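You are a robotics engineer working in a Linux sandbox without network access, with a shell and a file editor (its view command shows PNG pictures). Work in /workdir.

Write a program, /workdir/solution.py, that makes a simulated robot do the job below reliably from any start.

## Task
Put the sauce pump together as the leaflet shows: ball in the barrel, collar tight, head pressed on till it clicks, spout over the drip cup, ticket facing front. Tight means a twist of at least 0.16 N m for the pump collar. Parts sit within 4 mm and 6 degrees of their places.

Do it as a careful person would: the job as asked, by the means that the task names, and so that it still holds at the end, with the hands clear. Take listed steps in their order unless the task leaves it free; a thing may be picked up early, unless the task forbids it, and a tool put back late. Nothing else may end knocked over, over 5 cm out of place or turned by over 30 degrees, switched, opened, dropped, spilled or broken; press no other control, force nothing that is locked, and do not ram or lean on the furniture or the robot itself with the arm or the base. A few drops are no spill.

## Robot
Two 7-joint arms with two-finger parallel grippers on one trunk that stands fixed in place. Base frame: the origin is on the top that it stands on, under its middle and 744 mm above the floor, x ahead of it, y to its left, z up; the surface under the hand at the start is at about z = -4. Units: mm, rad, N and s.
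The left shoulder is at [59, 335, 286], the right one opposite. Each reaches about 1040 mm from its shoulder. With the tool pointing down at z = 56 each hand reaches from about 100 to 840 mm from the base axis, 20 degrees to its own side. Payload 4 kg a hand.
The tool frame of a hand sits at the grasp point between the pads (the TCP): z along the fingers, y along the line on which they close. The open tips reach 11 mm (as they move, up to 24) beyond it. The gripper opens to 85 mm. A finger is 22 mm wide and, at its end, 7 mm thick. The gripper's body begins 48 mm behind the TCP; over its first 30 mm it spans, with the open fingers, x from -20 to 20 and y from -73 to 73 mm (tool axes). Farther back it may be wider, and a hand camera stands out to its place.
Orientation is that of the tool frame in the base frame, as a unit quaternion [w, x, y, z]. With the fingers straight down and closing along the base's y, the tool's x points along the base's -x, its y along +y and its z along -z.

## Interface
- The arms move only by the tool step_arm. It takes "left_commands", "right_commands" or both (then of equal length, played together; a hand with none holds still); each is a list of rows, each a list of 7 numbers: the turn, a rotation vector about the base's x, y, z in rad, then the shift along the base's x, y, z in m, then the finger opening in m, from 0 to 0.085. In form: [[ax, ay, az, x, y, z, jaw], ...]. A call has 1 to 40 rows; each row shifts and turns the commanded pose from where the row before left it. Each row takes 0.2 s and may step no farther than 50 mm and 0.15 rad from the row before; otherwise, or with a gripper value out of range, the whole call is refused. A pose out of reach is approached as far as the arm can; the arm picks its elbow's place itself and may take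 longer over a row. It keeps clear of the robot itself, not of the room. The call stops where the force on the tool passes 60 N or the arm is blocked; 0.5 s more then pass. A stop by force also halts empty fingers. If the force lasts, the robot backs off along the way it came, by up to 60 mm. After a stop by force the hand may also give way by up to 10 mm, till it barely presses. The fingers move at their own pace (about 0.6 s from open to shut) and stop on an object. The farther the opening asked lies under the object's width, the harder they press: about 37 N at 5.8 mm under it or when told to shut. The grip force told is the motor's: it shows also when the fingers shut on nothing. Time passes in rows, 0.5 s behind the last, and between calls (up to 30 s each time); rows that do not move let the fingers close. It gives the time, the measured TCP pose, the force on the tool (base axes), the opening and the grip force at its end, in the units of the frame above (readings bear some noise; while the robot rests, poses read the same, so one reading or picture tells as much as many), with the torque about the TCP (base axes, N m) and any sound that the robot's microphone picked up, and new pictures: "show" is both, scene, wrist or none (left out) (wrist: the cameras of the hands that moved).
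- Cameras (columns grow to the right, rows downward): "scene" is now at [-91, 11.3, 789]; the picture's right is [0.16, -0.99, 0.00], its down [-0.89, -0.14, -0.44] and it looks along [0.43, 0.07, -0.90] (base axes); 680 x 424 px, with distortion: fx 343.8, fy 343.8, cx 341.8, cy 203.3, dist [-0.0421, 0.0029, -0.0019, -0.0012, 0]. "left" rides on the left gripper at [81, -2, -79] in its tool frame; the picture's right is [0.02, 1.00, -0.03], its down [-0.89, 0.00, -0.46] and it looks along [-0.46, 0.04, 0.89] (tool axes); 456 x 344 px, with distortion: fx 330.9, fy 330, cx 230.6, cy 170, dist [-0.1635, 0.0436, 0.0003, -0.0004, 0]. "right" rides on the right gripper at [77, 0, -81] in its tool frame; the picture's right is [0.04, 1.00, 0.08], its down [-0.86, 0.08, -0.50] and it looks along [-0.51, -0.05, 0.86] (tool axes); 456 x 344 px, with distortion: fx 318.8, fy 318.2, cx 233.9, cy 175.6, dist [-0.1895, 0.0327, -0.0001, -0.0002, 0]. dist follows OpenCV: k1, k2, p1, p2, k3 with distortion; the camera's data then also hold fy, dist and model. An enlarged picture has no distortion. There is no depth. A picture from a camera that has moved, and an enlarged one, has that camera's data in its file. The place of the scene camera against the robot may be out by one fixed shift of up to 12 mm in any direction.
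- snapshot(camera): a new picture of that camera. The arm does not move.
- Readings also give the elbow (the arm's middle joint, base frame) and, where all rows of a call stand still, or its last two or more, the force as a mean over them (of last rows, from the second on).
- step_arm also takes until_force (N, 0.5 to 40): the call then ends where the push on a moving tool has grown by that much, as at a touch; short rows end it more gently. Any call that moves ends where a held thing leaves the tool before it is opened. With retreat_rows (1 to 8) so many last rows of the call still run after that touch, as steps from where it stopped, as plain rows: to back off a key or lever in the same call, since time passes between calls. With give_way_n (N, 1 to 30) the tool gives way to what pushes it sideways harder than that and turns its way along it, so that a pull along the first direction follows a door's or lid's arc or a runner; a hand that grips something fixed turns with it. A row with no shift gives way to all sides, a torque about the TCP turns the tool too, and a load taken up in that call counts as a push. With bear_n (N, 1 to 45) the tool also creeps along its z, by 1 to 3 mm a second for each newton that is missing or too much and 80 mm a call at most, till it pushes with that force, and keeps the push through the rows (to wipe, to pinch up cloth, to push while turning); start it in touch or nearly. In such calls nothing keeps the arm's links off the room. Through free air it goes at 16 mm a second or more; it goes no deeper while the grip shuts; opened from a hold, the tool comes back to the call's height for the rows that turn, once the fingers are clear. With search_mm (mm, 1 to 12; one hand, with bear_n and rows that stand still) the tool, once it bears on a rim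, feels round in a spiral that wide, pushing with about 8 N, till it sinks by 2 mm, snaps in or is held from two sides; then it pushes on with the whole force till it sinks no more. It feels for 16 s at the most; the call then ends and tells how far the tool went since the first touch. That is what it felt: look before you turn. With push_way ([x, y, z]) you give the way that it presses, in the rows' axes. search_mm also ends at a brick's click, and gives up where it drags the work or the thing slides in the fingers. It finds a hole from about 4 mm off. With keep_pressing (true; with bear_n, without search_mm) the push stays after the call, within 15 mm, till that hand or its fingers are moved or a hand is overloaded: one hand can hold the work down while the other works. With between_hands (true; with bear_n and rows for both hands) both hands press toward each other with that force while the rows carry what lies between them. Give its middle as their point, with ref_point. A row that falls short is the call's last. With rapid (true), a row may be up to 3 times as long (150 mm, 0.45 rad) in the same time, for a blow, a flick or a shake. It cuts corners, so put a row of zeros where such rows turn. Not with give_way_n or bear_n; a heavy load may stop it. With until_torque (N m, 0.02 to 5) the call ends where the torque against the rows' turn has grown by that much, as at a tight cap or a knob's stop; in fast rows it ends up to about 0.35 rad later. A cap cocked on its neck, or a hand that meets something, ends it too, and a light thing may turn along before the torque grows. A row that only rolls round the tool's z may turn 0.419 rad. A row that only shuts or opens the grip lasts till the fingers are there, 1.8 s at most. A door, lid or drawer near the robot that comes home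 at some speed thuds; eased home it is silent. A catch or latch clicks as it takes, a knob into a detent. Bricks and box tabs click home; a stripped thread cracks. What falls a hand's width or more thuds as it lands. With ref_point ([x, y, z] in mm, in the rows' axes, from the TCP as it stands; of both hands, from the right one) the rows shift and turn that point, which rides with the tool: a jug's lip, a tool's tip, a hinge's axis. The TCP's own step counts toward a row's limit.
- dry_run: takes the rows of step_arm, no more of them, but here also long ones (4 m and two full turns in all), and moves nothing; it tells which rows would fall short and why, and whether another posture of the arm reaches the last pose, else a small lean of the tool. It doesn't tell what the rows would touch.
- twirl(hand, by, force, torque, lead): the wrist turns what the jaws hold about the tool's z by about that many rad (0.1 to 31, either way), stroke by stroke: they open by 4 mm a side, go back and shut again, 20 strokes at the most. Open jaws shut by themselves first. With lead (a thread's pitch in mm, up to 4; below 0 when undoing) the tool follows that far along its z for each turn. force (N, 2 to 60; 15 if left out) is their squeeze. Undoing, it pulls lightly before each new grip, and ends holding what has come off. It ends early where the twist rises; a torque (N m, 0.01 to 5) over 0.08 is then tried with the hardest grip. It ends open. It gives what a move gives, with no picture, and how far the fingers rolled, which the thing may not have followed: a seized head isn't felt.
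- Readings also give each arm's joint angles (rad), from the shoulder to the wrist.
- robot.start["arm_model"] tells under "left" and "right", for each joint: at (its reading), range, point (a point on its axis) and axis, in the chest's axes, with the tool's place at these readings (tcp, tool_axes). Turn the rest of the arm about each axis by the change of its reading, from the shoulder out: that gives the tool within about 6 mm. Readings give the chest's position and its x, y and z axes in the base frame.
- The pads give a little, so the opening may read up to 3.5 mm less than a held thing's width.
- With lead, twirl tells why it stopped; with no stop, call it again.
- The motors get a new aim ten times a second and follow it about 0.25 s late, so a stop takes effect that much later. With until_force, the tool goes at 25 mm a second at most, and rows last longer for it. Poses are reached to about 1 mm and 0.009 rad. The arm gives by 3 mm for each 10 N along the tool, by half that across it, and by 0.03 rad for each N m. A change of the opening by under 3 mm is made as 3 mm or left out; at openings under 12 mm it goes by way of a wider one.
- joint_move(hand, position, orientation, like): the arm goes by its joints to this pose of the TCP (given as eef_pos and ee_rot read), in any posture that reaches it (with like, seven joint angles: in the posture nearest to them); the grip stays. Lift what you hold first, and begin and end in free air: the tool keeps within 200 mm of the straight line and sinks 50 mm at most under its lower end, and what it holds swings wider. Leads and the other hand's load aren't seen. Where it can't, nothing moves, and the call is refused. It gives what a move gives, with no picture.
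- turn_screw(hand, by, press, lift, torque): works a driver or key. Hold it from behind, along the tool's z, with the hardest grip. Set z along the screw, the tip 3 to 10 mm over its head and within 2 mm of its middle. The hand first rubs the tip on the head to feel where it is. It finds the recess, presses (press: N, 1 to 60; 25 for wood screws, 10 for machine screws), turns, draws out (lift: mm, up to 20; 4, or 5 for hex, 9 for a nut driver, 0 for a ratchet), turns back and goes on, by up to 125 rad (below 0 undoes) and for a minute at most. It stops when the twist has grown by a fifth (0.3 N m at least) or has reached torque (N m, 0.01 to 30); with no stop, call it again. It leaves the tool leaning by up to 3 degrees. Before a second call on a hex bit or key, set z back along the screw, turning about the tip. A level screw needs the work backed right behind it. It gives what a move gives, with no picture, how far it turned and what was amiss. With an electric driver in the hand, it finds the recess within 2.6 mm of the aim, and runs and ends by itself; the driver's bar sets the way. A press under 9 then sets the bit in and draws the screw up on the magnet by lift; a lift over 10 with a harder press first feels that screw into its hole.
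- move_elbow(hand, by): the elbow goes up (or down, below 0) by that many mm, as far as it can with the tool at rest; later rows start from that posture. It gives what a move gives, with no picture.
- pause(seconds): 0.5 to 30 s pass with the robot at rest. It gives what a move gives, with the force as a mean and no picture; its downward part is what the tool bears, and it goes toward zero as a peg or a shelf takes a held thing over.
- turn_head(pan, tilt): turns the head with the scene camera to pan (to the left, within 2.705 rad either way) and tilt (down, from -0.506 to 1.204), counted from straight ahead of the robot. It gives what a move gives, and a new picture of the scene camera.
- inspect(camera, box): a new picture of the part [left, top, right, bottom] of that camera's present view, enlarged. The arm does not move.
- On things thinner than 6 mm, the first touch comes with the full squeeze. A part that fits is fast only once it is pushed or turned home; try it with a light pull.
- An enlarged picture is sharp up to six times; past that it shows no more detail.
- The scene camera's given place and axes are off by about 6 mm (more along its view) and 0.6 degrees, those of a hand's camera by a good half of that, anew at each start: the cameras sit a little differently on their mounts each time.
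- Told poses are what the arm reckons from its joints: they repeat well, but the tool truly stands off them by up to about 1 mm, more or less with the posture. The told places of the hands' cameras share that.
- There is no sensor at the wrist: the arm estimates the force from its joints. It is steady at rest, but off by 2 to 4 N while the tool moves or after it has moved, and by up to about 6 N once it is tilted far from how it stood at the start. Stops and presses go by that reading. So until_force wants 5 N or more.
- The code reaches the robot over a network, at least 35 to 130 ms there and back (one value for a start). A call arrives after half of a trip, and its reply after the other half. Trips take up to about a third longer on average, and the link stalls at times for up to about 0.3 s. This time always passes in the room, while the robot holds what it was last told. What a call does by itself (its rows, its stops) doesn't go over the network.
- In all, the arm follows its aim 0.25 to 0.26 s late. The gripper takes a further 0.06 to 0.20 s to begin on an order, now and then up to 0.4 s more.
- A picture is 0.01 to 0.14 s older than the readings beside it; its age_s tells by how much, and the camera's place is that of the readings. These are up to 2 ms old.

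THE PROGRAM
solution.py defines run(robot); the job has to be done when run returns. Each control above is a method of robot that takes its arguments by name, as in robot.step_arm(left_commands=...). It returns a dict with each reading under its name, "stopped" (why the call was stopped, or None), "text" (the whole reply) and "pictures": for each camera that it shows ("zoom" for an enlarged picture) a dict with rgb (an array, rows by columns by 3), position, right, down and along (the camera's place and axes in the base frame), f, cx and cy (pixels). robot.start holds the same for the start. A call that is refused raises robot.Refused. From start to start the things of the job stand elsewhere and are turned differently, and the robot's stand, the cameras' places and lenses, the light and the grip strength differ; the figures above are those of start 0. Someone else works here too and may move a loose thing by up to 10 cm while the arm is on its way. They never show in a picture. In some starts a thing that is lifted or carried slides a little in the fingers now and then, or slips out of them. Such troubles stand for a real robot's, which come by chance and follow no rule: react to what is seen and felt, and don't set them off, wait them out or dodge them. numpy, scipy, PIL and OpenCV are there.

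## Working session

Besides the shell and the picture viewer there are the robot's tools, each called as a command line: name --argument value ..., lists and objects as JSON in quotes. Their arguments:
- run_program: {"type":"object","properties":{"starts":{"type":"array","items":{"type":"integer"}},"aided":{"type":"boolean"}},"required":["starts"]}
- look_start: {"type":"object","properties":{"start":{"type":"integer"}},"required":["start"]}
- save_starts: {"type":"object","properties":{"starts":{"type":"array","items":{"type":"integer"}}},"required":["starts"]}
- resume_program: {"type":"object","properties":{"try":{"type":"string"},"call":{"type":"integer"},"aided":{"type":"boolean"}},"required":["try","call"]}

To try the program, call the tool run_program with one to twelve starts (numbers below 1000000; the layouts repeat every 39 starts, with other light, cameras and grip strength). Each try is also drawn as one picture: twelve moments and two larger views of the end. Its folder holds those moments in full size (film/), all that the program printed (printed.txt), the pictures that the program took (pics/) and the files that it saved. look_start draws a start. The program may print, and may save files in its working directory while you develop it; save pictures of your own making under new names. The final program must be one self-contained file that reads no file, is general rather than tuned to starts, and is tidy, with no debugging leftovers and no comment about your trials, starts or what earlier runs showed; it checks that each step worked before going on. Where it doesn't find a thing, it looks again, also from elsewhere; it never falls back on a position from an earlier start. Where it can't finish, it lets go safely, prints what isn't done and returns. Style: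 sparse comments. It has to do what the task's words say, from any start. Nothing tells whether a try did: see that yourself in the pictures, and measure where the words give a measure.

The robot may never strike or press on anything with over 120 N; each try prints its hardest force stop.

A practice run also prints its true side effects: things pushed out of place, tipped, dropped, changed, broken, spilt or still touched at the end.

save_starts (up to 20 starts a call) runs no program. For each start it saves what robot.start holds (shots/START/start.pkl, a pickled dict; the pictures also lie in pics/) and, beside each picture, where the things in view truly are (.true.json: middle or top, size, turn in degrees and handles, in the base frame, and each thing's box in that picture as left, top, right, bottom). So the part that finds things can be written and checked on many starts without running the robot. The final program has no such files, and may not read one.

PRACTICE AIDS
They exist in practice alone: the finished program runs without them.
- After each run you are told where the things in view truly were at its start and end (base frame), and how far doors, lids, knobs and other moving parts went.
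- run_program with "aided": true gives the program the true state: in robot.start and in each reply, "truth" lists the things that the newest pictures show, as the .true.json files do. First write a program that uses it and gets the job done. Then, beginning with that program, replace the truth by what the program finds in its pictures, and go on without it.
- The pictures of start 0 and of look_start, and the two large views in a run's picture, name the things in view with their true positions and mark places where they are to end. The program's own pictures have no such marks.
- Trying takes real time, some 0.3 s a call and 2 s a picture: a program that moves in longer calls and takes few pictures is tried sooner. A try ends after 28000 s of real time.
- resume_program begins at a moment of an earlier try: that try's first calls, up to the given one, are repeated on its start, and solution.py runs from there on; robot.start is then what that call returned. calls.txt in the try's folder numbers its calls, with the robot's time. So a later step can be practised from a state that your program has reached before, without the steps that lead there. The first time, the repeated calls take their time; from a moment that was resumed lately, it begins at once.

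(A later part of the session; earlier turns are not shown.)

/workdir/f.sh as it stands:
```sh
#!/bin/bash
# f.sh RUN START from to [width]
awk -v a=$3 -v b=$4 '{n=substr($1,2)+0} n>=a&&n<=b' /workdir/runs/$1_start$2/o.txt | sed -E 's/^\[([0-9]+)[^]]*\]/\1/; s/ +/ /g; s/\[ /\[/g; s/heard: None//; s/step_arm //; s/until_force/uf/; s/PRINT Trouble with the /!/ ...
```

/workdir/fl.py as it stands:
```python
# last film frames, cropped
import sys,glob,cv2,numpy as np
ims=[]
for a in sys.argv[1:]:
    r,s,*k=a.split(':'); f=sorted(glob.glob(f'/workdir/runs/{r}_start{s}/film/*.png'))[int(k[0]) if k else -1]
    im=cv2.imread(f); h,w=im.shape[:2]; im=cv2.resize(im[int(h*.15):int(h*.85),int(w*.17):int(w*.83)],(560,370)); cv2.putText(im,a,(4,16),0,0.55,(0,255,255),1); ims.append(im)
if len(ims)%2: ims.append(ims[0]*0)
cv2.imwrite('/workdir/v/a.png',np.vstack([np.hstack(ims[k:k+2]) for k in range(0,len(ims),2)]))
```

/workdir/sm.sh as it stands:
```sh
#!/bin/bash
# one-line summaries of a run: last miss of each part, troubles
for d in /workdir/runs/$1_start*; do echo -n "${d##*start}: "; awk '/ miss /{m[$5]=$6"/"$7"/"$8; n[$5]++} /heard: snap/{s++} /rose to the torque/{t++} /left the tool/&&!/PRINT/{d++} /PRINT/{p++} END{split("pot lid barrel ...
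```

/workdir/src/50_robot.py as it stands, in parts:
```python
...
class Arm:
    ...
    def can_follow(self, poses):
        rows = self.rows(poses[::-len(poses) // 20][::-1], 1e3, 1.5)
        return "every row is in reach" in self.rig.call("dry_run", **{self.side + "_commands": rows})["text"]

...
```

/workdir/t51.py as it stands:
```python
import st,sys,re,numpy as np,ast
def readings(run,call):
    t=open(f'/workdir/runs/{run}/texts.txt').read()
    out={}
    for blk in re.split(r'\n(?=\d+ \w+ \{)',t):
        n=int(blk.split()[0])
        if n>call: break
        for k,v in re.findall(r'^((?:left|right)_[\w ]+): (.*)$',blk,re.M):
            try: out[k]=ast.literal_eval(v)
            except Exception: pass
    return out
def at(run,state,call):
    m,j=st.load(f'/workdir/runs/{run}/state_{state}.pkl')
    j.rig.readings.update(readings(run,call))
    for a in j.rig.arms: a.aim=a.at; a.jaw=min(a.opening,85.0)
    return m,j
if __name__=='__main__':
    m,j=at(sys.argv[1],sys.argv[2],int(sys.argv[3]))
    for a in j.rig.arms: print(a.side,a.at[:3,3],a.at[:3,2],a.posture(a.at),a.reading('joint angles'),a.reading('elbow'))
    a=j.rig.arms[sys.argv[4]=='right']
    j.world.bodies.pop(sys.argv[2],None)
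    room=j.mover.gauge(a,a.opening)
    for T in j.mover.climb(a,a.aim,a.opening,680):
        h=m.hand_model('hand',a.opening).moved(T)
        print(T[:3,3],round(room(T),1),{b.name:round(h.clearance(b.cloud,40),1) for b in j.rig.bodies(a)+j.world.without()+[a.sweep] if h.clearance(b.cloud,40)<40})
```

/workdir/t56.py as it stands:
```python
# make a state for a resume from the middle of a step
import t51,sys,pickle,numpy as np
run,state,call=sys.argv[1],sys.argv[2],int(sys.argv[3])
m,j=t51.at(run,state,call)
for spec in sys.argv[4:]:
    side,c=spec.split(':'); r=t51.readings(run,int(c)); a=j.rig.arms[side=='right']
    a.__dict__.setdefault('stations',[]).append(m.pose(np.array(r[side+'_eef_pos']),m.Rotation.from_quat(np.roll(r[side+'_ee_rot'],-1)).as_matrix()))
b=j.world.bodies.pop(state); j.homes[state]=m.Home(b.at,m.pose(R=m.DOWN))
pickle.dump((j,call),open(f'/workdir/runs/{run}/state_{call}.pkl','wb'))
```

```bash
cd /workdir && ./f.sh 089 276 0 999 130 | grep -v "^[0-9]* m[0-9]* .* 0\.[0-3]" | sed -E 's/DRY left hand would fall short.*/DRY/' | uniq -f1 | head -70
```

```text
434 STEP head
444 DRY
491 m9 head 0.56 s0.67/0.72@0.9 l0.64/0.67@0.9 r0.45/0.59@1.0 at [124.4 -115.7 14.7] tilt 92.1
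494 settle s1 60cpu 3
497 m10 head 0.72 s0.70/0.73@1.0 l0.73/0.76@0.9 r0.77/0.80@1.0 at [124.9 -116. 15.3] tilt 93.5
497 miss head 325.3 -190.6 102.0
500 plan head 0.7r NONE
500 plan head 0.1r left cost 83.2 grip 60.4 tilt 0 roll 0.7
506 m11 head 0.73 s0.73/0.79@0.3 l0.73/0.74@0.9 r0.73/0.77@1.0 at [126.3 -117.3 16.6] tilt 94.2
508 left {'uf': 8.0} pos [137.1, -120.9, 26.4] F [-0.4, 0.7, 0.2] open 21.6 stop: 
510 plan head 0.0r NONE
513 left {'uf': 6.0} pos [357.7, -282.9, 29.2] F [0.7, -1.3, -1.3] open 9.2 stop: 
558 m18 head 0.54 s0.60/0.67@1.0 l0.36/0.48@0.9 r0.66/0.71@0.9 at [385.4 -291.6 17.3] tilt 92.6
561 settle s2 58cpu 3
564 m19 head 0.66 s0.80/0.83@1.0 l0.54/0.61@0.8 r0.69/0.73@0.9 at [383.9 -292. 16.6] tilt 92.2
566 miss head 502.7 -189.6 153.3
569 plan head 0.5r NONE
569 plan head 0.1r right cost 32.3 grip 1.4 tilt 0 roll 2.1
576 m21 head 0.67 s0.80/0.81@1.0 l0.51/0.58@0.9 r0.76/0.78@1.0 at [385.6 -291.7 16.6] tilt 92.1
578 right {'uf': 8.0} pos [412.3, -244.6, 26.8] F [-0.6, 0.9, 0.9] open 22.8 stop: 
580 plan head 0.0r NONE
583 right {'uf': 6.0} pos [326.4, -358.3, 38.6] F [0.7, -0.6, 1.2] open 8.7 stop: 
637 m29 head 0.50 s0.52/0.64@0.9 l0.63/0.70@0.9 r0.44/0.54@1.0 at [276.2 -399. 16.4] tilt 93.7
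640 settle s3 48cpu 3
643 m30 head 0.71 s0.76/0.78@1.0 l0.71/0.73@0.9 r0.71/0.74@1.0 at [275.8 -399. 16.7] tilt 94.2
643 miss head 577.1 -189.8 169.0
645 plan head 0.3r NONE
645 plan head 0.0r right cost 4.2 grip 3.6 tilt 24 roll -1.1
654 m31 head 0.75 s0.77/0.78@1.0 l0.74/0.80@1.0 r0.74/0.76@1.0 at [276.4 -399.4 16.4] tilt 93.8
656 right {'uf': 8.0} pos [328.7, -406.5, 27.9] F [-0.6, 1.7, 1.1] open 22.1 stop: 
658 plan head 0.1r right cost 4.6 grip 0.4 tilt 15 roll -2.3
661 right {'uf': 6.0} pos [383.2, -247.7, 23.5] F [2.1, -0.8, 0.5] open 8.7 stop: 
666 m32 head 0.72 s0.78/0.82@1.0 l0.62/0.72@0.8 r0.75/0.78@1.0 at [361.5 -303.4 12.3] tilt 4.6
668 miss head 487.9 -180.9 151.4
671 plan head 0.0r right cost 3.9 grip 0.4 tilt 5 roll 0.5
678 m34 head 0.75 s0.75/0.78@0.7 l0.68/0.76@1.0 r0.85/0.89@1.0 at [362. -305.6 13.3] tilt 2.2
680 right {'uf': 8.0} pos [326.4, -320.0, 32.3] F [-0.8, 1.5, 2.0] open 45.5 stop: 
687 m35 head 0.72 s0.81/0.82@0.6 l0.69/0.71@0.7 r0.72/0.74@1.0 at [248.4 168. 211.9] tilt 0.6
687 slide [0.7 -0.4 1.1] [-0.3 -0.1 0.2]
691 m36 head 0.74 s0.81/0.81@0.7 l0.72/0.75@0.7 r0.73/0.76@1.0 at [250.9 167.9 212.7] tilt 0.4
691 slide [-0.1 0.1 -0.2] [-0.4 0.1 -0.1]
693 right {'uf': 6.0} pos [291.8, 169.1, 220.2] F [-0.5, 0.5, 1.5] open 32.0 TOUCH 
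708 slide [-0.1 0.6 0.1] [-0.2 0.1 0. ]
716 m39 head 0.76 s0.83/0.83@1.0 l0.71/0.78@1.0 r0.82/0.83@1.0 at [250.2 168.2 196.9] tilt 0.7
716 miss head 0.9 3.8 0.7
721 right {'uf': 6.0} pos [289.3, 167.8, 234.1] F [0.6, 0.5, 2.2] open 0.0 TOUCH 
733 right {} pos [289.2, 167.5, 229.5] F [-0.4, 1.3, 20.6] open 0.0 stop: heard: snap
742 m41 head 0.79 s0.80/0.81@0.8 l0.77/0.79@1.0 r0.82/0.83@1.0 at [250. 167.7 192.8] tilt 0.8
742 miss head 0.5 -0.5 0.8
746 END maxrss 315 cpu 246
```

```bash
cd /workdir && grep -E "^4[4-6][0-9] (dry|step)|left_eef_pos" runs/089_start276/texts.txt | cut -c1-45 | head -34 | tr '\n' ';' | sed 's/dry_run {} //g; s/step_arm {}//g; s/left hand would fall short/short/g; s/every row is in reach/ok/g'; python3 t56.py 087_start275 barrel 375; echo "087_start275/state_375.pkl:barrel" > resume.txt
```

```text
444 short: ro;445 short: ro;446 short: ro;447 short: ro;448 short: ro;449 ok;450  t: 537.4;left_eef_pos: [12.6, -183.3, 117.1];451 ok;452 ok;453  t: 540.6;left_eef_pos: [12.3, -161.8, 408.9];454  t: 542.4;left_eef_pos: [12.2, -162.0, 408.5];455  t: 551.0;left_eef_pos: [229.8, 600.6, 350.7];456  t: 551.9;left_eef_pos: [230.2, 600.5, 351.1];left_eef_pos: [140.1, -85.3, 182.8];left_eef_pos: [142.0, -81.9, 185.1];left_eef_pos: [142.0, -82.0, 185.2];left_eef_pos: [135.6, -118.8, 74.8];left_eef_pos: [137.2, -120.6, 76.5];left_eef_pos: [137.1, -120.9, 26.4];left_eef_pos: [137.1, -121.0, 26.5];left_eef_pos: [137.2, -120.2, 77.0];left_eef_pos: [357.5, -283.3, 62.1];left_eef_pos: [357.7, -282.9, 29.2];left_eef_pos: [357.8, -282.9, 29.4];left_eef_pos: [297.1, -222.8, 89.1];left_eef_pos: [297.3, -223.1, 209.5];left_eef_pos: [297.1, -222.9, 209.4];left_eef_pos: [358.8, -255.2, 187.4];left_eef_pos: [436.5, 485.9, 352.7];
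```

resume_program --try "087_start275" --call 375

```text
start 275: the program ran to its end; ended at 558 s after 101 calls; force stops 0; side effects: none; picture: runs/090_start275/film.png
truly, at the start (base frame, mm): square sauce pot middle [347.0, 99.0, 40.0], turned -106.0 degrees; sauce pot lid middle [131.0, 195.0, 5.0], turned 149.0 degrees; pump barrel middle [427.0, -222.0, 59.0], turned -99.0 degrees; pump spring middle [115.0, -72.0, 8.0], turned 66.0 degrees; pump plunger middle [411.0, -380.0, 24.0], turned -164.0 degrees; drip cup middle [176.0, -322.0, 4.0], turned 105.0 degrees; oyster sauce ticket middle [368.0, 256.0, 18.0], turned 142.0 degrees; pump collar middle [91.0, -220.0, 6.0], turned -105.0 degrees; pump head middle [269.0, -406.0, 4.0], turned -83.0 degrees; tasting cups carton middle [549.0, -517.0, 98.0], turned -76.0 degrees; leaflet middle [575.0, -99.0, 124.0], turned -95.0 degrees; draining board middle [355.0, -243.0, 13.0], turned -124.0 degrees; ticket rest middle [368.0, 256.0, -1.0], turned -38.0 degrees
truly, at the end (base frame, mm): square sauce pot middle [313.0, -20.0, 46.0], turned -91.0 degrees; sauce pot lid middle [313.0, -21.0, 103.0], turned 179.0 degrees; pump barrel middle [313.0, -20.0, 69.0], turned -91.0 degrees; valve ball middle [288.0, -265.0, 3.0], turned 107.0 degrees; pump spring middle [115.0, -72.0, 8.0], turned 66.0 degrees; pump plunger middle [411.0, -380.0, 24.0], turned -164.0 degrees; drip cup middle [176.0, -322.0, 4.0], turned 105.0 degrees; oyster sauce ticket middle [368.0, 256.0, 18.0], turned 142.0 degrees; pump collar middle [91.0, -220.0, 6.0], turned -105.0 degrees; pump head middle [269.0, -406.0, 4.0], turned -83.0 degrees; child shirts carton middle [494.0, 789.0, 98.0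], turned -93.0 degrees; tasting cups carton middle [549.0, -517.0, 98.0], turned -76.0 degrees
```

```bash
cd /workdir && ./f.sh 090 275 0 999 130 | grep -v "^[0-9]* m[0-9]* .* 0\.[0-3]" | uniq -f1 | head -50
```

```text
375 STEP barrel
376 DRY right hand would fall short: row 5, 6, 7, 8, 9, 10, 11, 12, 13, 14 (row 5: the arm would meet the other arm; short by 20.0
377 DRY right hand would fall short: row 5, 6, 7, 8, 9, 10, 11, 12, 13, 14, 15 (row 5: the arm would meet the other arm; short by 
379 DRY right hand would fall short: row 4, 5, 6, 7, 8, 9, 10, 11, 12, 13 (row 4: the arm would meet the other arm; short by 9.0 m
380 DRY right hand would fall short: row 7, 8, 9, 10, 11, 12, 13, 14, 15, 16, 17, 18, 19, 20 (row 7: the arm would meet the other 
414 m4 barrel 0.79 s0.84/0.86@1.0 l0.77/0.86@1.0 at [317.3 162.4 9.7] tilt 86.1
417 m5 barrel -0.04 s0.72/0.72@0.3 l0.00/0.05@0.5 r-0.00/-0.00@0.8 at [101.5 -503.9 10. ] tilt 88.7
417 miss barrel 227.8 -119.6 86.1
424 plan barrel 1.6r NONE
424 plan barrel 0.0r right cost 1.9 grip 0.6 tilt 0 roll 1.1
431 m6 barrel 0.79 s0.89/0.91@0.4 l0.76/0.85@0.9 r0.83/0.86@1.0 at [317.6 162.5 10. ] tilt 86.1
433 right {'uf': 8.0} pos [277.9, 206.0, 20.7] F [1.4, 1.6, 0.1] open 42.8 stop: 
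435 plan barrel 1.4r NONE
435 plan barrel 0.5r right cost 17.0 grip 6.2 tilt 36 roll 1.3
438 right {'uf': 6.0} pos [141.5, 140.8, 21.0] F [0.2, 1.3, 2.7] open 28.1 stop: 
442 m7 barrel 0.74 l0.69/0.77@0.9 r0.80/0.86@1.0 at [204.2 134. 9.5] tilt 86.2
442 miss barrel 230.0 -119.9 86.2
449 plan barrel 0.5r right cost 16.9 grip 6.2 tilt 36 roll 1.3
455 m8 barrel 0.56 l0.74/0.82@0.9 r0.47/0.88@1.0 at [203.9 133.6 9.3] tilt 86.2
457 right {'uf': 8.0} pos [130.2, 134.4, 20.6] F [-0.5, -0.3, -0.5] open 42.8 stop: 
464 m9 barrel 0.65 s0.72/0.75@0.7 l0.72/0.73@0.9 r0.42/0.88@0.8 at [312.7 -19.5 189.8] tilt 0.6
464 slide [-0.1 0.1 1.5] [-0.1 0.3 -0.2]
466 right {'uf': 6.0} pos [315.4, -29.2, 144.9] F [-0.1, 2.1, 2.3] open 27.6 TOUCH 
471 miss barrel 0.4 0.7 0.3
475 END maxrss 307 cpu 26
```

```bash
cd /workdir && rm -f drop.json resume.txt && cp -r src src_090
```

```text
(no output)
```

run_program --starts '[277,279,280,281,282,283]'

```text
start 277: the program ran to its end; ended at 609 s after 490 calls; force stops 0; side effects: none; picture: runs/091_start277/film.png
truly, at the start (base frame, mm): square sauce pot middle [377.0, 3.0, 45.0], turned 30.0 degrees; sauce pot lid middle [99.0, -113.0, 10.0], turned -93.0 degrees; pump barrel middle [405.0, -392.0, 64.0], turned -157.0 degrees; valve ball middle [344.0, -379.0, 8.0], turned 178.0 degrees; pump spring middle [490.0, -194.0, 13.0], turned 150.0 degrees; pump plunger middle [291.0, -535.0, 29.0], turned -174.0 degrees; drip cup middle [236.0, -466.0, 9.0], turned -99.0 degrees; oyster sauce ticket middle [384.0, 211.0, 23.0], turned 80.0 degrees; pump collar middle [204.0, -321.0, 11.0], turned -103.0 degrees; pump head middle [422.0, -572.0, 9.0], turned -24.0 degrees; draining board middle [389.0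, -387.0, 18.0], turned -92.0 degrees; leaflet middle [627.0, -127.0, 139.0], turned -88.0 degrees; tasting cups carton middle [693.0, -583.0, 92.0], turned -94.0 degrees
truly, at the end (base frame, mm): square sauce pot middle [381.0, -149.0, 50.0], turned 2.0 degrees; sauce pot lid middle [381.0, -149.0, 107.0], turned -88.0 degrees; pump barrel middle [380.0, -149.0, 74.0], turned -81.0 degrees; valve ball middle [380.0, -149.0, 76.0], turned 167.0 degrees; pump spring middle [380.0, -149.0, 101.0], turned 149.0 degrees; pump plunger middle [381.0, -149.0, 150.0], turned -173.0 degrees; drip cup middle [292.0, -156.0, 14.0], turned 25.0 degrees; oyster sauce ticket middle [342.0, -249.0, 25.0], turned -86.0 degrees; pump collar middle [381.0, -149.0, 125.0], turned -130.0 degrees; pump head middle [341.0, -152.0, 186.0], turned -86.0 degrees; child shirts carton middle [485.0, 673.0, 94.0], turned -87.0 degrees; folded red t-shirt middle [40.0, 794.0, 48.0], turned -86.0 degrees; folded red t-shirt middle [36.0, 795.0, 27.0], turned -85.0 degrees; folded red t-shirt middle [35.0, 790.0, 7.0], turned -87.0 degrees; draining board middle [389.0, -387.0, 18.0], turned -92.0 degrees

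start 279: the program ran to its end; ended at 672 s after 573 calls; force stops 0; side effects: none; picture: runs/091_start279/film.png
truly, at the start (base frame, mm): square sauce pot middle [669.0, 129.0, 44.0], turned -102.0 degrees; sauce pot lid middle [389.0, 341.0, 7.0], turned 119.0 degrees; pump barrel middle [289.0, -74.0, 64.0], turned 73.0 degrees; pump spring middle [374.0, 200.0, 16.0], turned -114.0 degrees; pump plunger middle [340.0, -112.0, 27.0], turned -41.0 degrees; drip cup middle [113.0, -117.0, 6.0], turned -117.0 degrees; oyster sauce ticket middle [670.0, 355.0, 21.0], turned 88.0 degrees; pump collar middle [143.0, 40.0, 8.0], turned -94.0 degrees; pump head middle [218.0, -224.0, 6.0], turned -167.0 degrees; leaflet middle [517.0, -143.0, 128.0], turned -123.0 degrees; ticket rest middle [670.0, 355.0, 0.0], turned -92.0 degrees; draining board middle [250.0, -57.0, 15.0], turned -137.0 degrees; tasting cups carton middle [858.0, 279.0, 95.0], turned -154.0 degrees; tasting cups carton middle [291.0, -434.0, 95.0], turned -119.0 degrees
truly, at the end (base frame, mm): square sauce pot middle [399.0, 114.0, 50.0], turned -132.0 degrees; sauce pot lid middle [399.0, 114.0, 110.0], turned 136.0 degrees; pump spring middle [397.0, 114.0, 103.0], turned -102.0 degrees; pump plunger middle [398.0, 114.0, 155.0], turned -37.0 degrees; drip cup middle [325.0, 176.0, 12.0], turned 48.0 degrees; oyster sauce ticket middle [296.0, 68.0, 23.0], turned -130.0 degrees; pump collar middle [399.0, 114.0, 129.0], turned 150.0 degrees; pump head middle [366.0, 141.0, 193.0], turned -130.0 degrees; tasting cups carton middle [291.0, -434.0, 95.0], turned -119.0 degrees
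Trouble with the cup: there is no clear way for the right hand.

start 280: the program ran to its end; ended at 673 s after 659 calls; force stops 0; side effects: none; picture: runs/091_start280/film.png
truly, at the start (base frame, mm): square sauce pot middle [370.0, 361.0, 44.0], turned 159.0 degrees; pump barrel middle [400.0, -43.0, 64.0], turned 22.0 degrees; valve ball middle [305.0, -82.0, 5.0], turned 134.0 degrees; pump spring middle [424.0, -230.0, 10.0], turned 60.0 degrees; pump plunger middle [270.0, 120.0, 33.0], turned -41.0 degrees; drip cup middle [183.0, -154.0, 5.0], turned -87.0 degrees; oyster sauce ticket middle [338.0, 517.0, 21.0], turned 63.0 degrees; pump collar middle [126.0, 7.0, 8.0], turned -102.0 degrees; pump head middle [234.0, -227.0, 6.0], turned -89.0 degrees; leaflet middle [598.0, 109.0, 127.0], turned -95.0 degrees; tasting cups carton middle [607.0, -302.0, 89.0], turned -105.0 degrees; draining board middle [357.0, -75.0, 15.0], turned -94.0 degrees; ticket rest middle [338.0, 517.0, 0.0], turned -117.0 degrees; tasting cups carton middle [610.0, 624.0, 89.0], turned -80.0 degrees
truly, at the end (base frame, mm): square sauce pot middle [344.0, 187.0, 50.0], turned 177.0 degrees; sauce pot lid middle [345.0, 187.0, 111.0], turned 176.0 degrees; pump plunger middle [344.0, 187.0, 157.0], turned -30.0 degrees; drip cup middle [247.0, 190.0, 11.0], turned 91.0 degrees; oyster sauce ticket middle [293.0, 85.0, 23.0], turned -92.0 degrees; pump collar middle [345.0, 187.0, 130.0], turned 12.0 degrees; pump head middle [302.0, 188.0, 196.0], turned -91.0 degrees; ticket rest middle [338.0, 517.0, 0.0], turned -117.0 degrees

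start 281: the program ran to its end; ended at 736 s after 616 calls; force stops 0; side effects: none; picture: runs/091_start281/film.png
truly, at the start (base frame, mm): square sauce pot middle [403.0, 215.0, 42.0], turned 10.0 degrees; sauce pot lid middle [219.0, 4.0, 5.0], turned -80.0 degrees; pump barrel middle [481.0, -325.0, 62.0], turned 162.0 degrees; valve ball middle [415.0, -420.0, 3.0], turned 95.0 degrees; pump spring middle [297.0, -474.0, 8.0], turned 52.0 degrees; drip cup middle [190.0, -318.0, 3.0], turned -48.0 degrees; oyster sauce ticket middle [224.0, 160.0, 19.0], turned 136.0 degrees; pump collar middle [326.0, -371.0, 6.0], turned 15.0 degrees; pump head middle [457.0, -499.0, 4.0], turned -122.0 degrees; tasting cups carton middle [647.0, -573.0, 95.0], turned -29.0 degrees; leaflet middle [649.0, -126.0, 117.0], turned -80.0 degrees; draining board middle [456.0, -373.0, 13.0], turned -95.0 degrees
truly, at the end (base frame, mm): square sauce pot middle [371.0, -127.0, 48.0], turned 4.0 degrees; sauce pot lid middle [371.0, -127.0, 108.0], turned -85.0 degrees; pump barrel middle [371.0, -126.0, 73.0], turned -118.0 degrees; pump plunger middle [370.0, -126.0, 153.0], turned -152.0 degrees; drip cup middle [275.0, -137.0, 9.0], turned 123.0 degrees; oyster sauce ticket middle [332.0, -234.0, 21.0], turned -84.0 degrees; pump collar middle [371.0, -127.0, 127.0], turned 109.0 degrees; pump head middle [329.0, -132.0, 192.0], turned -83.0 degrees; child shirts carton middle [449.0, 696.0, 86.0], turned -86.0 degrees; folded red t-shirt middle [1.0, 803.0, 42.0], turned -84.0 degrees

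start 282: the program ran to its end; ended at 655 s after 598 calls; force stops 0; side effects: none; picture: runs/091_start282/film.png
truly, at the start (base frame, mm): square sauce pot middle [366.0, 277.0, 40.0], turned -2.0 degrees; sauce pot lid middle [142.0, 156.0, 5.0], turned -61.0 degrees; pump barrel middle [419.0, -107.0, 59.0], turned -118.0 degrees; valve ball middle [341.0, -199.0, 3.0], turned -19.0 degrees; pump spring middle [381.0, -108.0, 13.0], turned 167.0 degrees; pump plunger middle [174.0, 16.0, 24.0], turned 167.0 degrees; drip cup middle [222.0, -214.0, 4.0], turned -99.0 degrees; oyster sauce ticket middle [319.0, 478.0, 18.0], turned 87.0 degrees; pump collar middle [174.0, -143.0, 6.0], turned -96.0 degrees; pump head middle [340.0, -325.0, 4.0], turned -73.0 degrees; draining board middle [378.0, -152.0, 13.0], turned -95.0 degrees; leaflet middle [584.0, 34.0, 131.0], turned -91.0 degrees; tasting cups carton middle [628.0, -346.0, 96.0], turned -91.0 degrees
truly, at the end (base frame, mm): square sauce pot middle [353.0, 119.0, 46.0], turned 0.0 degrees; sauce pot lid middle [352.0, 119.0, 103.0], turned -90.0 degrees; pump barrel middle [352.0, 118.0, 69.0], turned -129.0 degrees; valve ball middle [352.0, 119.0, 71.0], turned -29.0 degrees; pump spring middle [351.0, 118.0, 96.0], turned 174.0 degrees; pump plunger middle [352.0, 118.0, 146.0], turned 165.0 degrees; drip cup middle [262.0, 115.0, 9.0], turned 38.0 degrees; oyster sauce ticket middle [310.0, 20.0, 20.0], turned -88.0 degrees; pump collar middle [352.0, 119.0, 121.0], turned 111.0 degrees; pump head middle [312.0, 117.0, 182.0], turned -88.0 degrees; ticket rest middle [320.0, 478.0, -1.0], turned -93.0 degrees

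start 283: the program ran to its end; ended at 815 s after 624 calls; force stops 0; side effects: none; picture: runs/091_start283/film.png
truly, at the start (base frame, mm): square sauce pot middle [433.0, 541.0, 42.0], turned 113.0 degrees; sauce pot lid middle [278.0, 335.0, 6.0], turned 5.0 degrees; pump barrel middle [439.0, -48.0, 61.0], turned -68.0 degrees; pump spring middle [152.0, 9.0, 9.0], turned -106.0 degrees; drip cup middle [153.0, -135.0, 5.0], turned -72.0 degrees; pump collar middle [358.0, 178.0, 13.0], turned 61.0 degrees; pump head middle [363.0, -236.0, 6.0], turned -77.0 degrees; leaflet middle [597.0, 102.0, 126.0], turned -86.0 degrees; tasting cups carton middle [577.0, 628.0, 89.0], turned -71.0 degrees; tasting cups carton middle [650.0, -282.0, 89.0], turned -32.0 degrees; draining board middle [391.0, -62.0, 14.0], turned -77.0 degrees
truly, at the end (base frame, mm): square sauce pot middle [350.0, 161.0, 47.0], turned 5.0 degrees; sauce pot lid middle [349.0, 160.0, 105.0], turned 4.0 degrees; pump plunger middle [349.0, 160.0, 149.0], turned -130.0 degrees; drip cup middle [259.0, 150.0, 11.0], turned 99.0 degrees; oyster sauce ticket middle [314.0, 58.0, 22.0], turned -83.0 degrees; pump collar middle [349.0, 160.0, 123.0], turned -156.0 degrees; pump head middle [309.0, 155.0, 184.0], turned -83.0 degrees; ticket rest middle [145.0, 477.0, 0.0], turned -106.0 degrees; tasting cups carton middle [577.0, 628.0, 89.0], turned -71.0 degrees
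Trouble with the spring: the spring does not line up.
```

```bash
cd /workdir; ./sm.sh 091; n=$(grep "PRINT" runs/091_start279/o.txt | head -1 | sed -E 's/^\[([0-9]+).*/\1/'); ./f.sh 091 279 $((n-12)) $((n+14)) 130 | head -20; n=$(grep "STEP spring" runs/091_start283/o.txt | head -1 | sed -E 's/^\[([0-9]+).*/\1/'); m=$(grep "STEP plunger" runs/091_start283/o.txt | head -1 | sed -E 's/^\[([0-9]+).*/\1/');  ./f.sh 091 283 $n $m 110
```

```text
277: pot2 0.9/-0.2/0.2 lid2 0.8/0.1/0.2 bar2 0.7/-0.1/0.3 plu2 0.3/-0.3/0.1 col4 0.6/0.4/0.3 hea3 0.4/0.5/0.3 cup3 1.5/-0.1/0.2 tic3 0.9/-0.1/0.3 snap1 tight1 drops0 prints0
279: pot2 0.7/0.0/0.1 lid2 0.2/0.5/0.3 bar2 0.4/-0.0/0.2 plu2 0.8/0.6/0.2 col3 0.1/-0.6/0.5 hea4 0.6/1.8/0.9 cup3 2.1/0.3/0.3 tic3 2.0/0.4/0.8 snap1 tight1 drops0 prints1
280: pot2 1.3/-0.2/0.5 lid2 0.4/0.8/0.2 bar2 1.2/0.8/0.4 plu2 1.0/1.4/0.3 col4 0.9/-0.3/0.4 hea4 1.0/1.0/1.0 cup3 1.9/0.3/0.1 tic3 1.7/0.3/0.5 snap1 tight1 drops0 prints0
281: pot2 0.7/-0.1/0.4 lid2 0.2/0.5/0.3 bar2 0.4/0.1/0.3 plu2 0.2/-0.6/0.3 col4 1.0/-0.3/0.3 hea4 0.5/1.1/0.8 cup3 1.6/0.5/0.0 tic4 1.9/-0.0/2.6 snap1 tight1 drops0 prints0
282: pot2 0.4/-0.0/0.2 lid2 0.9/0.9/0.1 bar2 1.1/0.3/0.4 plu2 0.6/0.7/0.1 col3 0.5/0.3/0.1 hea4 1.3/0.9/0.7 cup3 1.1/0.1/0.1 tic4 0.5/0.1/0.5 snap1 tight1 drops0 prints0
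283: pot2 0.9/-0.3/0.3 lid2 0.2/0.4/0.2 bar2 0.5/0.3/0.6 plu3 0.6/0.5/0.3 col3 0.3/0.1/0.2 hea5 1.7/1.5/2.7 cup3 1.1/0.1/0.1 tic3 1.2/0.0/0.6 snap1 tight1 drops0 prints1
500 m64 cup 0.67 s0.79/0.81@0.9 l0.69/0.80@1.0 r0.62/0.85@1.0 at [112.6 -117.3 6.7] tilt 0.3
502 right {'uf': 8.0} pos [119.0, -116.5, 28.9] F [0.3, 0.1, 1.4] open 66.0 stop: 
505 !cup: there is no clear way for the right hand.
511 m65 cup 0.60 s0.00/0.00@0.0 l0.40/0.72@0.4 r0.59/0.71@1.0 at [324.6 174.5 29.5] tilt 5.1
511 slide [-1.1 -2.3 -1.5] [1.9 -0.7 -5.6]
515 m66 cup 0.65 s0.00/0.00@0.0 l0.49/0.72@0.5 r0.65/0.76@0.9 at [323.1 176.5 27.6] tilt 1.4
515 slide [0.1 -0.5 -0.3] [0.5 0.1 -1.4]
517 right {'uf': 6.0} pos [318.4, 176.5, 32.9] F [-1.8, -1.8, -0.8] open 51.1 TOUCH 
292 miss ball 0.0 0.0 0.0
292 STEP spring
292 miss spring 249.9 -87.9 1.5
297 plan spring 0.0r left cost 1.1 grip 0.4 tilt 2 roll 0.1
299 JOINT left [-0.628, 0.323, -0.935, 1.248, 0.262, 1.693, 0.773]
300 JOINT left [-0.342, 0.243, -0.468, 1.255, 0.11, 1.672, 0.916]
301 JOINT left [-0.035, 0.211, -0.045, 1.267, 0.01, 1.667, 1.012]
307 m49 spring 0.63 l0.75/0.82@1.0 r0.54/0.62@1.0 at [151.7 8.9 10.3] tilt 0.6
309 left {'uf': 8.0} pos [152.4, 9.2, 39.1] F [0.2, -0.4, 0.0] open 34.6 stop: 
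316 m50 spring 0.58 s0.86/0.86@0.2 l0.62/0.70@1.0 r0.48/0.57@0.8 at [351.7 160.9 159.3] tilt 1.9
316 slide [0.8 -0. 2.9] [-0. 1.6 -0. ]
320 m51 spring 0.55 s0.67/0.67@0.1 l0.58/0.67@1.0 r0.46/0.55@0.7 at [351.6 160.3 165.4] tilt 2.9
320 slide [1.4 0.3 -2.9] [0.1 2.8 0. ]
324 m52 spring 0.48 s0.68/0.68@0.2 l0.56/0.63@1.0 r0.36/0.45@0.8 at [350.8 161.4 162.8] tilt 7.3
324 slide [-2.9 0.1 0.1] [0.2 -7.6 -0. ]
328 m53 spring 0.60 s0.80/0.80@0.1 l0.67/0.73@1.0 r0.48/0.57@0.7 at [351.3 160.2 162.1] tilt 6.9
328 slide [2.3 -0. 0.1] [0. 7. 0.]
332 m54 spring 0.54 s0.63/0.64@0.2 l0.57/0.66@1.0 r0.43/0.54@0.7 at [351.4 161. 162.5] tilt 2.8
332 slide [0.8 -0.2 0.2] [-0.3 2.5 0. ]
332 !spring: the spring does not line up.
337 m55 spring 0.49 s0.65/0.65@0.3 l0.56/0.63@1.0 r0.36/0.47@0.7 at [351.2 161.3 162.9] tilt 1.9
337 slide [-0.5 0. -0.2] [-0.2 -2. 0. ]
341 m56 spring 0.50 s0.62/0.62@0.3 l0.59/0.69@1.0 r0.35/0.46@0.8 at [351.1 161.2 162.5] tilt 8.0
341 slide [-2.9 -0.2 0.1] [0.2 -8. 0. ]
345 m57 spring 0.56 s0.75/0.75@0.1 l0.65/0.70@1.0 r0.43/0.52@0.7 at [352.2 159. 163.9] tilt 3.4
345 slide [2.9 0.8 -1.6] [-0.1 3.1 0.1]
347 left {'uf': 6.0} pos [350.3, 163.5, 159.1] F [0.4, -0.3, -0.5] open 21.3 stop: 
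354 miss spring 0.0 0.0 0.0
354 STEP plunger
354 miss plunger 171.8 -122.6 0.1
```

run_program --starts '[284,285,286,287,288,289]'

```text
start 284: the program ran to its end; ended at 629 s after 525 calls; force stops 0; side effects: none; picture: runs/092_start284/film.png
truly, at the start (base frame, mm): square sauce pot middle [431.0, 174.0, 42.0], turned 67.0 degrees; sauce pot lid middle [168.0, 182.0, 5.0], turned 152.0 degrees; pump barrel middle [473.0, -285.0, 62.0], turned -130.0 degrees; valve ball middle [344.0, -314.0, 3.0], turned 57.0 degrees; pump spring middle [164.0, -114.0, 8.0], turned 55.0 degrees; pump plunger middle [374.0, -154.0, 31.0], turned -28.0 degrees; drip cup middle [247.0, -281.0, 4.0], turned -43.0 degrees; oyster sauce ticket middle [318.0, 217.0, 19.0], turned 94.0 degrees; pump collar middle [120.0, -202.0, 6.0], turned -109.0 degrees; pump head middle [397.0, -466.0, 4.0], turned -8.0 degrees; tasting cups carton middle [582.0, -530.0, 84.0], turned -138.0 degrees; leaflet middle [589.0, -32.0, 115.0], turned -96.0 degrees; draining board middle [407.0, -314.0, 13.0], turned -107.0 degrees
truly, at the end (base frame, mm): square sauce pot middle [376.0, -37.0, 48.0], turned 83.0 degrees; sauce pot lid middle [377.0, -38.0, 109.0], turned 174.0 degrees; pump barrel middle [377.0, -38.0, 73.0], turned -134.0 degrees; valve ball middle [377.0, -37.0, 75.0], turned 57.0 degrees; pump plunger middle [377.0, -38.0, 154.0], turned -33.0 degrees; drip cup middle [280.0, -30.0, 9.0], turned 125.0 degrees; oyster sauce ticket middle [320.0, -136.0, 21.0], turned -94.0 degrees; pump collar middle [377.0, -38.0, 127.0], turned -33.0 degrees; pump head middle [335.0, -35.0, 192.0], turned -94.0 degrees; tasting cups carton middle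 [582.0, -530.0, 84.0], turned -138.0 degrees

start 285: the program ran to its end; ended at 549 s after 469 calls; force stops 0; side effects: none; picture: runs/092_start285/film.png
truly, at the start (base frame, mm): square sauce pot middle [507.0, 253.0, 47.0], turned 27.0 degrees; sauce pot lid middle [231.0, 349.0, 10.0], turned -34.0 degrees; pump barrel middle [435.0, -119.0, 67.0], turned 161.0 degrees; valve ball middle [356.0, -189.0, 8.0], turned 92.0 degrees; pump spring middle [359.0, 4.0, 19.0], turned 124.0 degrees; pump plunger middle [56.0, -148.0, 30.0], turned -164.0 degrees; drip cup middle [271.0, -198.0, 9.0], turned -98.0 degrees; oyster sauce ticket middle [381.0, 429.0, 24.0], turned 66.0 degrees; pump collar middle [144.0, -70.0, 11.0], turned -92.0 degrees; pump head middle [297.0, -280.0, 9.0], turned -80.0 degrees; draining board middle [412.0, -145.0, 18.0], turned -86.0 degrees; leaflet middle [635.0, -54.0, 126.0], turned -92.0 degrees; tasting cups carton middle [621.0, -409.0, 101.0], turned -92.0 degrees
truly, at the end (base frame, mm): square sauce pot middle [379.0, 97.0, 53.0], turned -6.0 degrees; sauce pot lid middle [379.0, 97.0, 113.0], turned -7.0 degrees; pump barrel middle [379.0, 98.0, 78.0], turned 154.0 degrees; valve ball middle [379.0, 97.0, 80.0], turned 83.0 degrees; pump spring middle [380.0, 97.0, 106.0], turned 126.0 degrees; pump plunger middle [379.0, 97.0, 158.0], turned -157.0 degrees; drip cup middle [283.0, 104.0, 15.0], turned 123.0 degrees; oyster sauce ticket middle [323.0, -1.0, 26.0], turned -93.0 degrees; pump collar middle [379.0, 97.0, 132.0], turned 178.0 degrees; pump head middle [338.0, 100.0, 196.0], turned -93.0 degrees; ticket rest middle [381.0, 429.0, 4.0], turned -114.0 degrees

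start 286: the program ran to its end; ended at 550 s after 469 calls; force stops 0; side effects: none; picture: runs/092_start286/film.png
truly, at the start (base frame, mm): square sauce pot middle [373.0, 257.0, 49.0], turned -78.0 degrees; sauce pot lid middle [512.0, 371.0, 11.0], turned -36.0 degrees; pump barrel middle [407.0, -122.0, 69.0], turned -69.0 degrees; valve ball middle [341.0, -158.0, 9.0], turned 148.0 degrees; pump spring middle [145.0, 173.0, 14.0], turned -131.0 degrees; pump plunger middle [384.0, 54.0, 37.0], turned 37.0 degrees; drip cup middle [225.0, -179.0, 10.0], turned -85.0 degrees; oyster sauce ticket middle [215.0, 346.0, 25.0], turned 59.0 degrees; pump collar middle [112.0, -81.0, 12.0], turned -171.0 degrees; pump head middle [257.0, -263.0, 10.0], turned -78.0 degrees; leaflet middle [622.0, 18.0, 137.0], turned -101.0 degrees; draining board middle [360.0, -147.0, 19.0], turned -103.0 degrees; ticket rest middle [215.0, 346.0, 4.0], turned -121.0 degrees; tasting cups carton middle [561.0, -398.0, 89.0], turned -74.0 degrees
truly, at the end (base frame, mm): square sauce pot middle [372.0, 97.0, 55.0], turned -99.0 degrees; sauce pot lid middle [372.0, 97.0, 116.0], turned -99.0 degrees; pump plunger middle [371.0, 98.0, 161.0], turned 27.0 degrees; drip cup middle [225.0, -179.0, 10.0], turned -85.0 degrees; oyster sauce ticket middle [215.0, 346.0, 25.0], turned 59.0 degrees; pump collar middle [372.0, 97.0, 135.0], turned 135.0 degrees; pump head middle [549.0, -224.0, 9.0], turned -120.0 degrees; ticket rest middle [215.0, 346.0, 4.0], turned -121.0 degrees
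Trouble with the head: it slipped out of the fingers.
Trouble with the head: no hand can get at the head.
Trouble with the head: no hand can get at the head.
Trouble with the head: no hand can get at the head.
Trouble with the head: no hand can get at the head.
Stopped: the head could not be put in its place. Not done: head, cup, ticket.

start 287: the program ran to its end; ended at 646 s after 534 calls; force stops 0; side effects: none; picture: runs/092_start287/film.png
truly, at the start (base frame, mm): square sauce pot middle [471.0, 461.0, 42.0], turned 2.0 degrees; sauce pot lid middle [327.0, 324.0, 7.0], turned -172.0 degrees; pump barrel middle [411.0, -74.0, 61.0], turned -145.0 degrees; valve ball middle [368.0, -147.0, 5.0], turned -68.0 degrees; pump spring middle [495.0, 11.0, 10.0], turned 70.0 degrees; pump plunger middle [460.0, -214.0, 1.0], turned -127.0 degrees; drip cup middle [196.0, -164.0, 5.0], turned 130.0 degrees; oyster sauce ticket middle [209.0, 407.0, 20.0], turned 87.0 degrees; pump collar middle [169.0, 29.0, 8.0], turned 36.0 degrees; pump head middle [293.0, -290.0, 6.0], turned -95.0 degrees; draining board middle [390.0, -103.0, 14.0], turned -68.0 degrees; leaflet middle [645.0, 145.0, 119.0], turned -84.0 degrees; tasting cups carton middle [622.0, 588.0, 99.0], turned -62.0 degrees; ticket rest middle [209.0, 407.0, 0.0], turned -93.0 degrees
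truly, at the end (base frame, mm): square sauce pot middle [379.0, 132.0, 47.0], turned -91.0 degrees; sauce pot lid middle [379.0, 132.0, 105.0], turned -180.0 degrees; pump barrel middle [379.0, 132.0, 71.0], turned -149.0 degrees; pump spring middle [378.0, 133.0, 98.0], turned 79.0 degrees; pump plunger middle [379.0, 132.0, 147.0], turned -139.0 degrees; drip cup middle [288.0, 130.0, 11.0], turned -108.0 degrees; oyster sauce ticket middle [334.0, 34.0, 22.0], turned -88.0 degrees; pump collar middle [379.0, 132.0, 122.0], turned 157.0 degrees; pump head middle [339.0, 131.0, 183.0], turned -88.0 degrees; ticket rest middle [210.0, 407.0, 0.0], turned -94.0 degrees

start 288: the program ran to its end; ended at 621 s after 540 calls; force stops 0; side effects: none; picture: runs/092_start288/film.png
truly, at the start (base frame, mm): square sauce pot middle [413.0, 356.0, 39.0], turned 166.0 degrees; sauce pot lid middle [352.0, 169.0, 4.0], turned 92.0 degrees; pump barrel middle [375.0, -229.0, 58.0], turned 44.0 degrees; valve ball middle [300.0, -269.0, 3.0], turned 173.0 degrees; pump spring middle [361.0, -158.0, 7.0], turned -128.0 degrees; pump plunger middle [295.0, -317.0, 23.0], turned -79.0 degrees; drip cup middle [169.0, -283.0, 3.0], turned 95.0 degrees; oyster sauce ticket middle [220.0, 306.0, 17.0], turned 89.0 degrees; pump collar middle [162.0, -102.0, 6.0], turned -56.0 degrees; pump head middle [328.0, -425.0, 4.0], turned -73.0 degrees; tasting cups carton middle [561.0, -451.0, 94.0], turned -61.0 degrees; leaflet middle [539.0, 56.0, 132.0], turned -90.0 degrees; draining board middle [337.0, -237.0, 12.0], turned -91.0 degrees
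truly, at the end (base frame, mm): square sauce pot middle [328.0, 15.0, 45.0], turned 87.0 degrees; sauce pot lid middle [329.0, 15.0, 101.0], turned 87.0 degrees; pump barrel middle [329.0, 15.0, 68.0], turned 42.0 degrees; pump spring middle [328.0, 14.0, 95.0], turned -122.0 degrees; pump plunger middle [329.0, 14.0, 144.0], turned -80.0 degrees; drip cup middle [238.0, 16.0, 8.0], turned -145.0 degrees; oyster sauce ticket middle [281.0, -81.0, 19.0], turned -91.0 degrees; pump collar middle [329.0, 15.0, 119.0], turned 135.0 degrees; pump head middle [289.0, 15.0, 180.0], turned -91.0 degrees; child shirts carton middle [502.0, 826.0, 84.0], turned -92.0 degrees; tasting cups carton middle [561.0, -451.0, 94.0], turned -61.0 degrees

start 289: the program ran to its end; ended at 826 s after 650 calls; force stops 0; side effects: none; picture: runs/092_start289/film.png
truly, at the start (base frame, mm): square sauce pot middle [305.0, 122.0, 42.0], turned -56.0 degrees; sauce pot lid middle [-11.0, 137.0, 6.0], turned 69.0 degrees; pump barrel middle [376.0, -289.0, 62.0], turned -131.0 degrees; pump spring middle [92.0, -159.0, 9.0], turned 142.0 degrees; pump plunger middle [286.0, -133.0, 31.0], turned 57.0 degrees; drip cup middle [156.0, -274.0, 5.0], turned -99.0 degrees; oyster sauce ticket middle [243.0, 287.0, 20.0], turned 48.0 degrees; pump collar middle [154.0, -375.0, 7.0], turned -6.0 degrees; pump head middle [251.0, -462.0, 5.0], turned -79.0 degrees; tasting cups carton middle [499.0, -541.0, 92.0], turned -119.0 degrees; leaflet middle [559.0, -14.0, 119.0], turned -99.0 degrees; draining board middle [326.0, -342.0, 14.0], turned -82.0 degrees
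truly, at the end (base frame, mm): square sauce pot middle [303.0, -57.0, 48.0], turned -96.0 degrees; sauce pot lid middle [303.0, -57.0, 106.0], turned 84.0 degrees; pump barrel middle [303.0, -57.0, 72.0], turned -122.0 degrees; pump plunger middle [303.0, -57.0, 150.0], turned 51.0 degrees; drip cup middle [209.0, -51.0, 11.0], turned 97.0 degrees; oyster sauce ticket middle [249.0, -152.0, 22.0], turned -94.0 degrees; pump collar middle [303.0, -57.0, 124.0], turned -82.0 degrees; pump head middle [262.0, -55.0, 187.0], turned -94.0 degrees; tasting cups carton middle [499.0, -541.0, 92.0], turned -119.0 degrees; child shirts carton middle [520.0, 742.0, 90.0], turned -95.0 degrees; draining board middle [326.0, -342.0, 14.0], turned -82.0 degrees
Trouble with the pot: the pot slipped out.
```

```bash
cd /workdir; ./sm.sh 092
```

```text
284: pot2 0.3/-0.3/0.3 lid2 0.6/1.2/0.3 bar2 0.4/0.2/0.6 plu2 0.8/0.0/0.3 col4 0.5/0.7/0.4 hea4 0.9/-0.1/0.7 cup3 1.1/-0.1/0.1 tic3 1.4/-0.2/0.6 snap1 tight1 drops0 prints0
285: pot2 1.1/-0.0/0.2 lid2 0.1/0.8/0.2 bar2 0.8/0.3/1.2 plu2 0.5/-0.1/0.1 col3 0.6/0.0/0.3 hea3 0.6/0.6/1.3 cup3 1.2/-0.1/0.2 tic3 2.5/-0.3/0.7 snap1 tight1 drops0 prints0
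286: pot2 1.4/0.3/0.3 lid2 1.0/0.9/0.5 bar2 0.6/0.2/0.4 plu2 0.4/-0.5/0.1 col3 1.0/-0.3/0.1 hea5 352.2/-200.7/156.7 cup0  tic0  snap0 tight1 drops1 prints6
287: pot2 0.5/-0.0/0.2 lid2 0.5/0.8/0.2 bar2 0.5/0.8/0.4 plu3 0.6/0.4/0.3 col4 0.6/-0.5/0.2 hea4 1.3/1.2/0.7 cup3 1.0/0.1/0.1 tic3 0.1/-0.0/0.4 snap1 tight1 drops0 prints0
288: pot2 0.4/0.1/0.2 lid2 0.7/0.6/0.3 bar2 0.8/0.5/0.5 plu2 1.2/0.1/0.8 col3 1.0/0.7/0.1 hea4 1.4/0.2/0.9 cup3 1.0/-0.1/0.1 tic4 0.2/0.0/0.1 snap1 tight1 drops0 prints0
289: pot2 0.5/-0.2/0.8 lid2 0.3/0.4/0.5 bar2 0.8/0.6/0.4 plu2 1.2/0.0/0.1 col3 0.4/0.1/0.4 hea4 0.9/-0.1/0.9 cup3 1.3/-0.4/0.2 tic3 0.6/0.1/0.4 snap1 tight1 drops1 prints1
```

```bash
cd /workdir && n=$(grep "STEP head" runs/092_start286/o.txt | head -1 | sed -E 's/^\[([0-9]+).*/\1/'); ./f.sh 092 286 $n $((n+75)) 130 | grep -v "^[0-9]* m[0-9]* .* 0\.[0-3]" | head -20; python3 fl.py 092:286 >/dev/null
```

```text
381 m49 collar 0.42 s0.44/0.50@0.8 l0.43/0.49@0.9 r0.41/0.47@0.9 at [371.3 96.2 134.4] tilt 179.9
381 miss collar 1.0 -0.3 0.1
381 STEP head
384 m52 lid 0.69 s0.75/0.78@0.9 l0.64/0.70@0.8 r0.72/0.78@1.0 at [370.9 96.4 104.6] tilt 0.4
384 miss head 359.4 -190.3 18.1
386 plan head 0.0r right cost 2.2 grip 1.3 tilt 12 roll -0.1
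393 m53 head 0.82 s0.84/0.87@0.9 l0.76/0.81@1.0 r0.92/0.92@1.0 at [256. -258.5 9.5] tilt 0.5
395 right {'uf': 8.0} pos [299.6, -254.3, 28.6] F [-0.8, 0.1, 0.9] open 47.2 stop: 
399 right {} pos [300.5, -253.5, 275.1] F [-0.1, -0.6, -0.7] open 27.6 stop: stopped in row 8 (right hand): the held thing left th
399 !head: it slipped out of the fingers.
425 m57 head 0.46 s0.49/0.54@0.7 l-0.08/-0.25@0.1 at [544.7 -223.3 9.5] tilt 0.4
430 m58 head 0.44 s0.49/0.53@0.8 l-0.21/-0.30@0.1 r0.45/0.50@0.7 at [546.2 -225.7 4.7] tilt 7.7
441 m61 head 0.70 s0.69/0.71@0.8 l0.21/0.41@0.2 r0.77/0.79@0.8 at [547.9 -226.8 13.7] tilt 93.6
441 miss head 351.6 -200.3 156.9
443 plan head 0.4r NONE
443 plan head 0.6r NONE
446 m62 head 0.71 s0.69/0.71@0.8 l0.29/0.41@0.2 r0.78/0.79@0.8 at [548.7 -227.4 13.4] tilt 94.1
446 plan head 0.4r NONE
446 plan head 0.4r NONE
446 plan head 0.4r NONE
```

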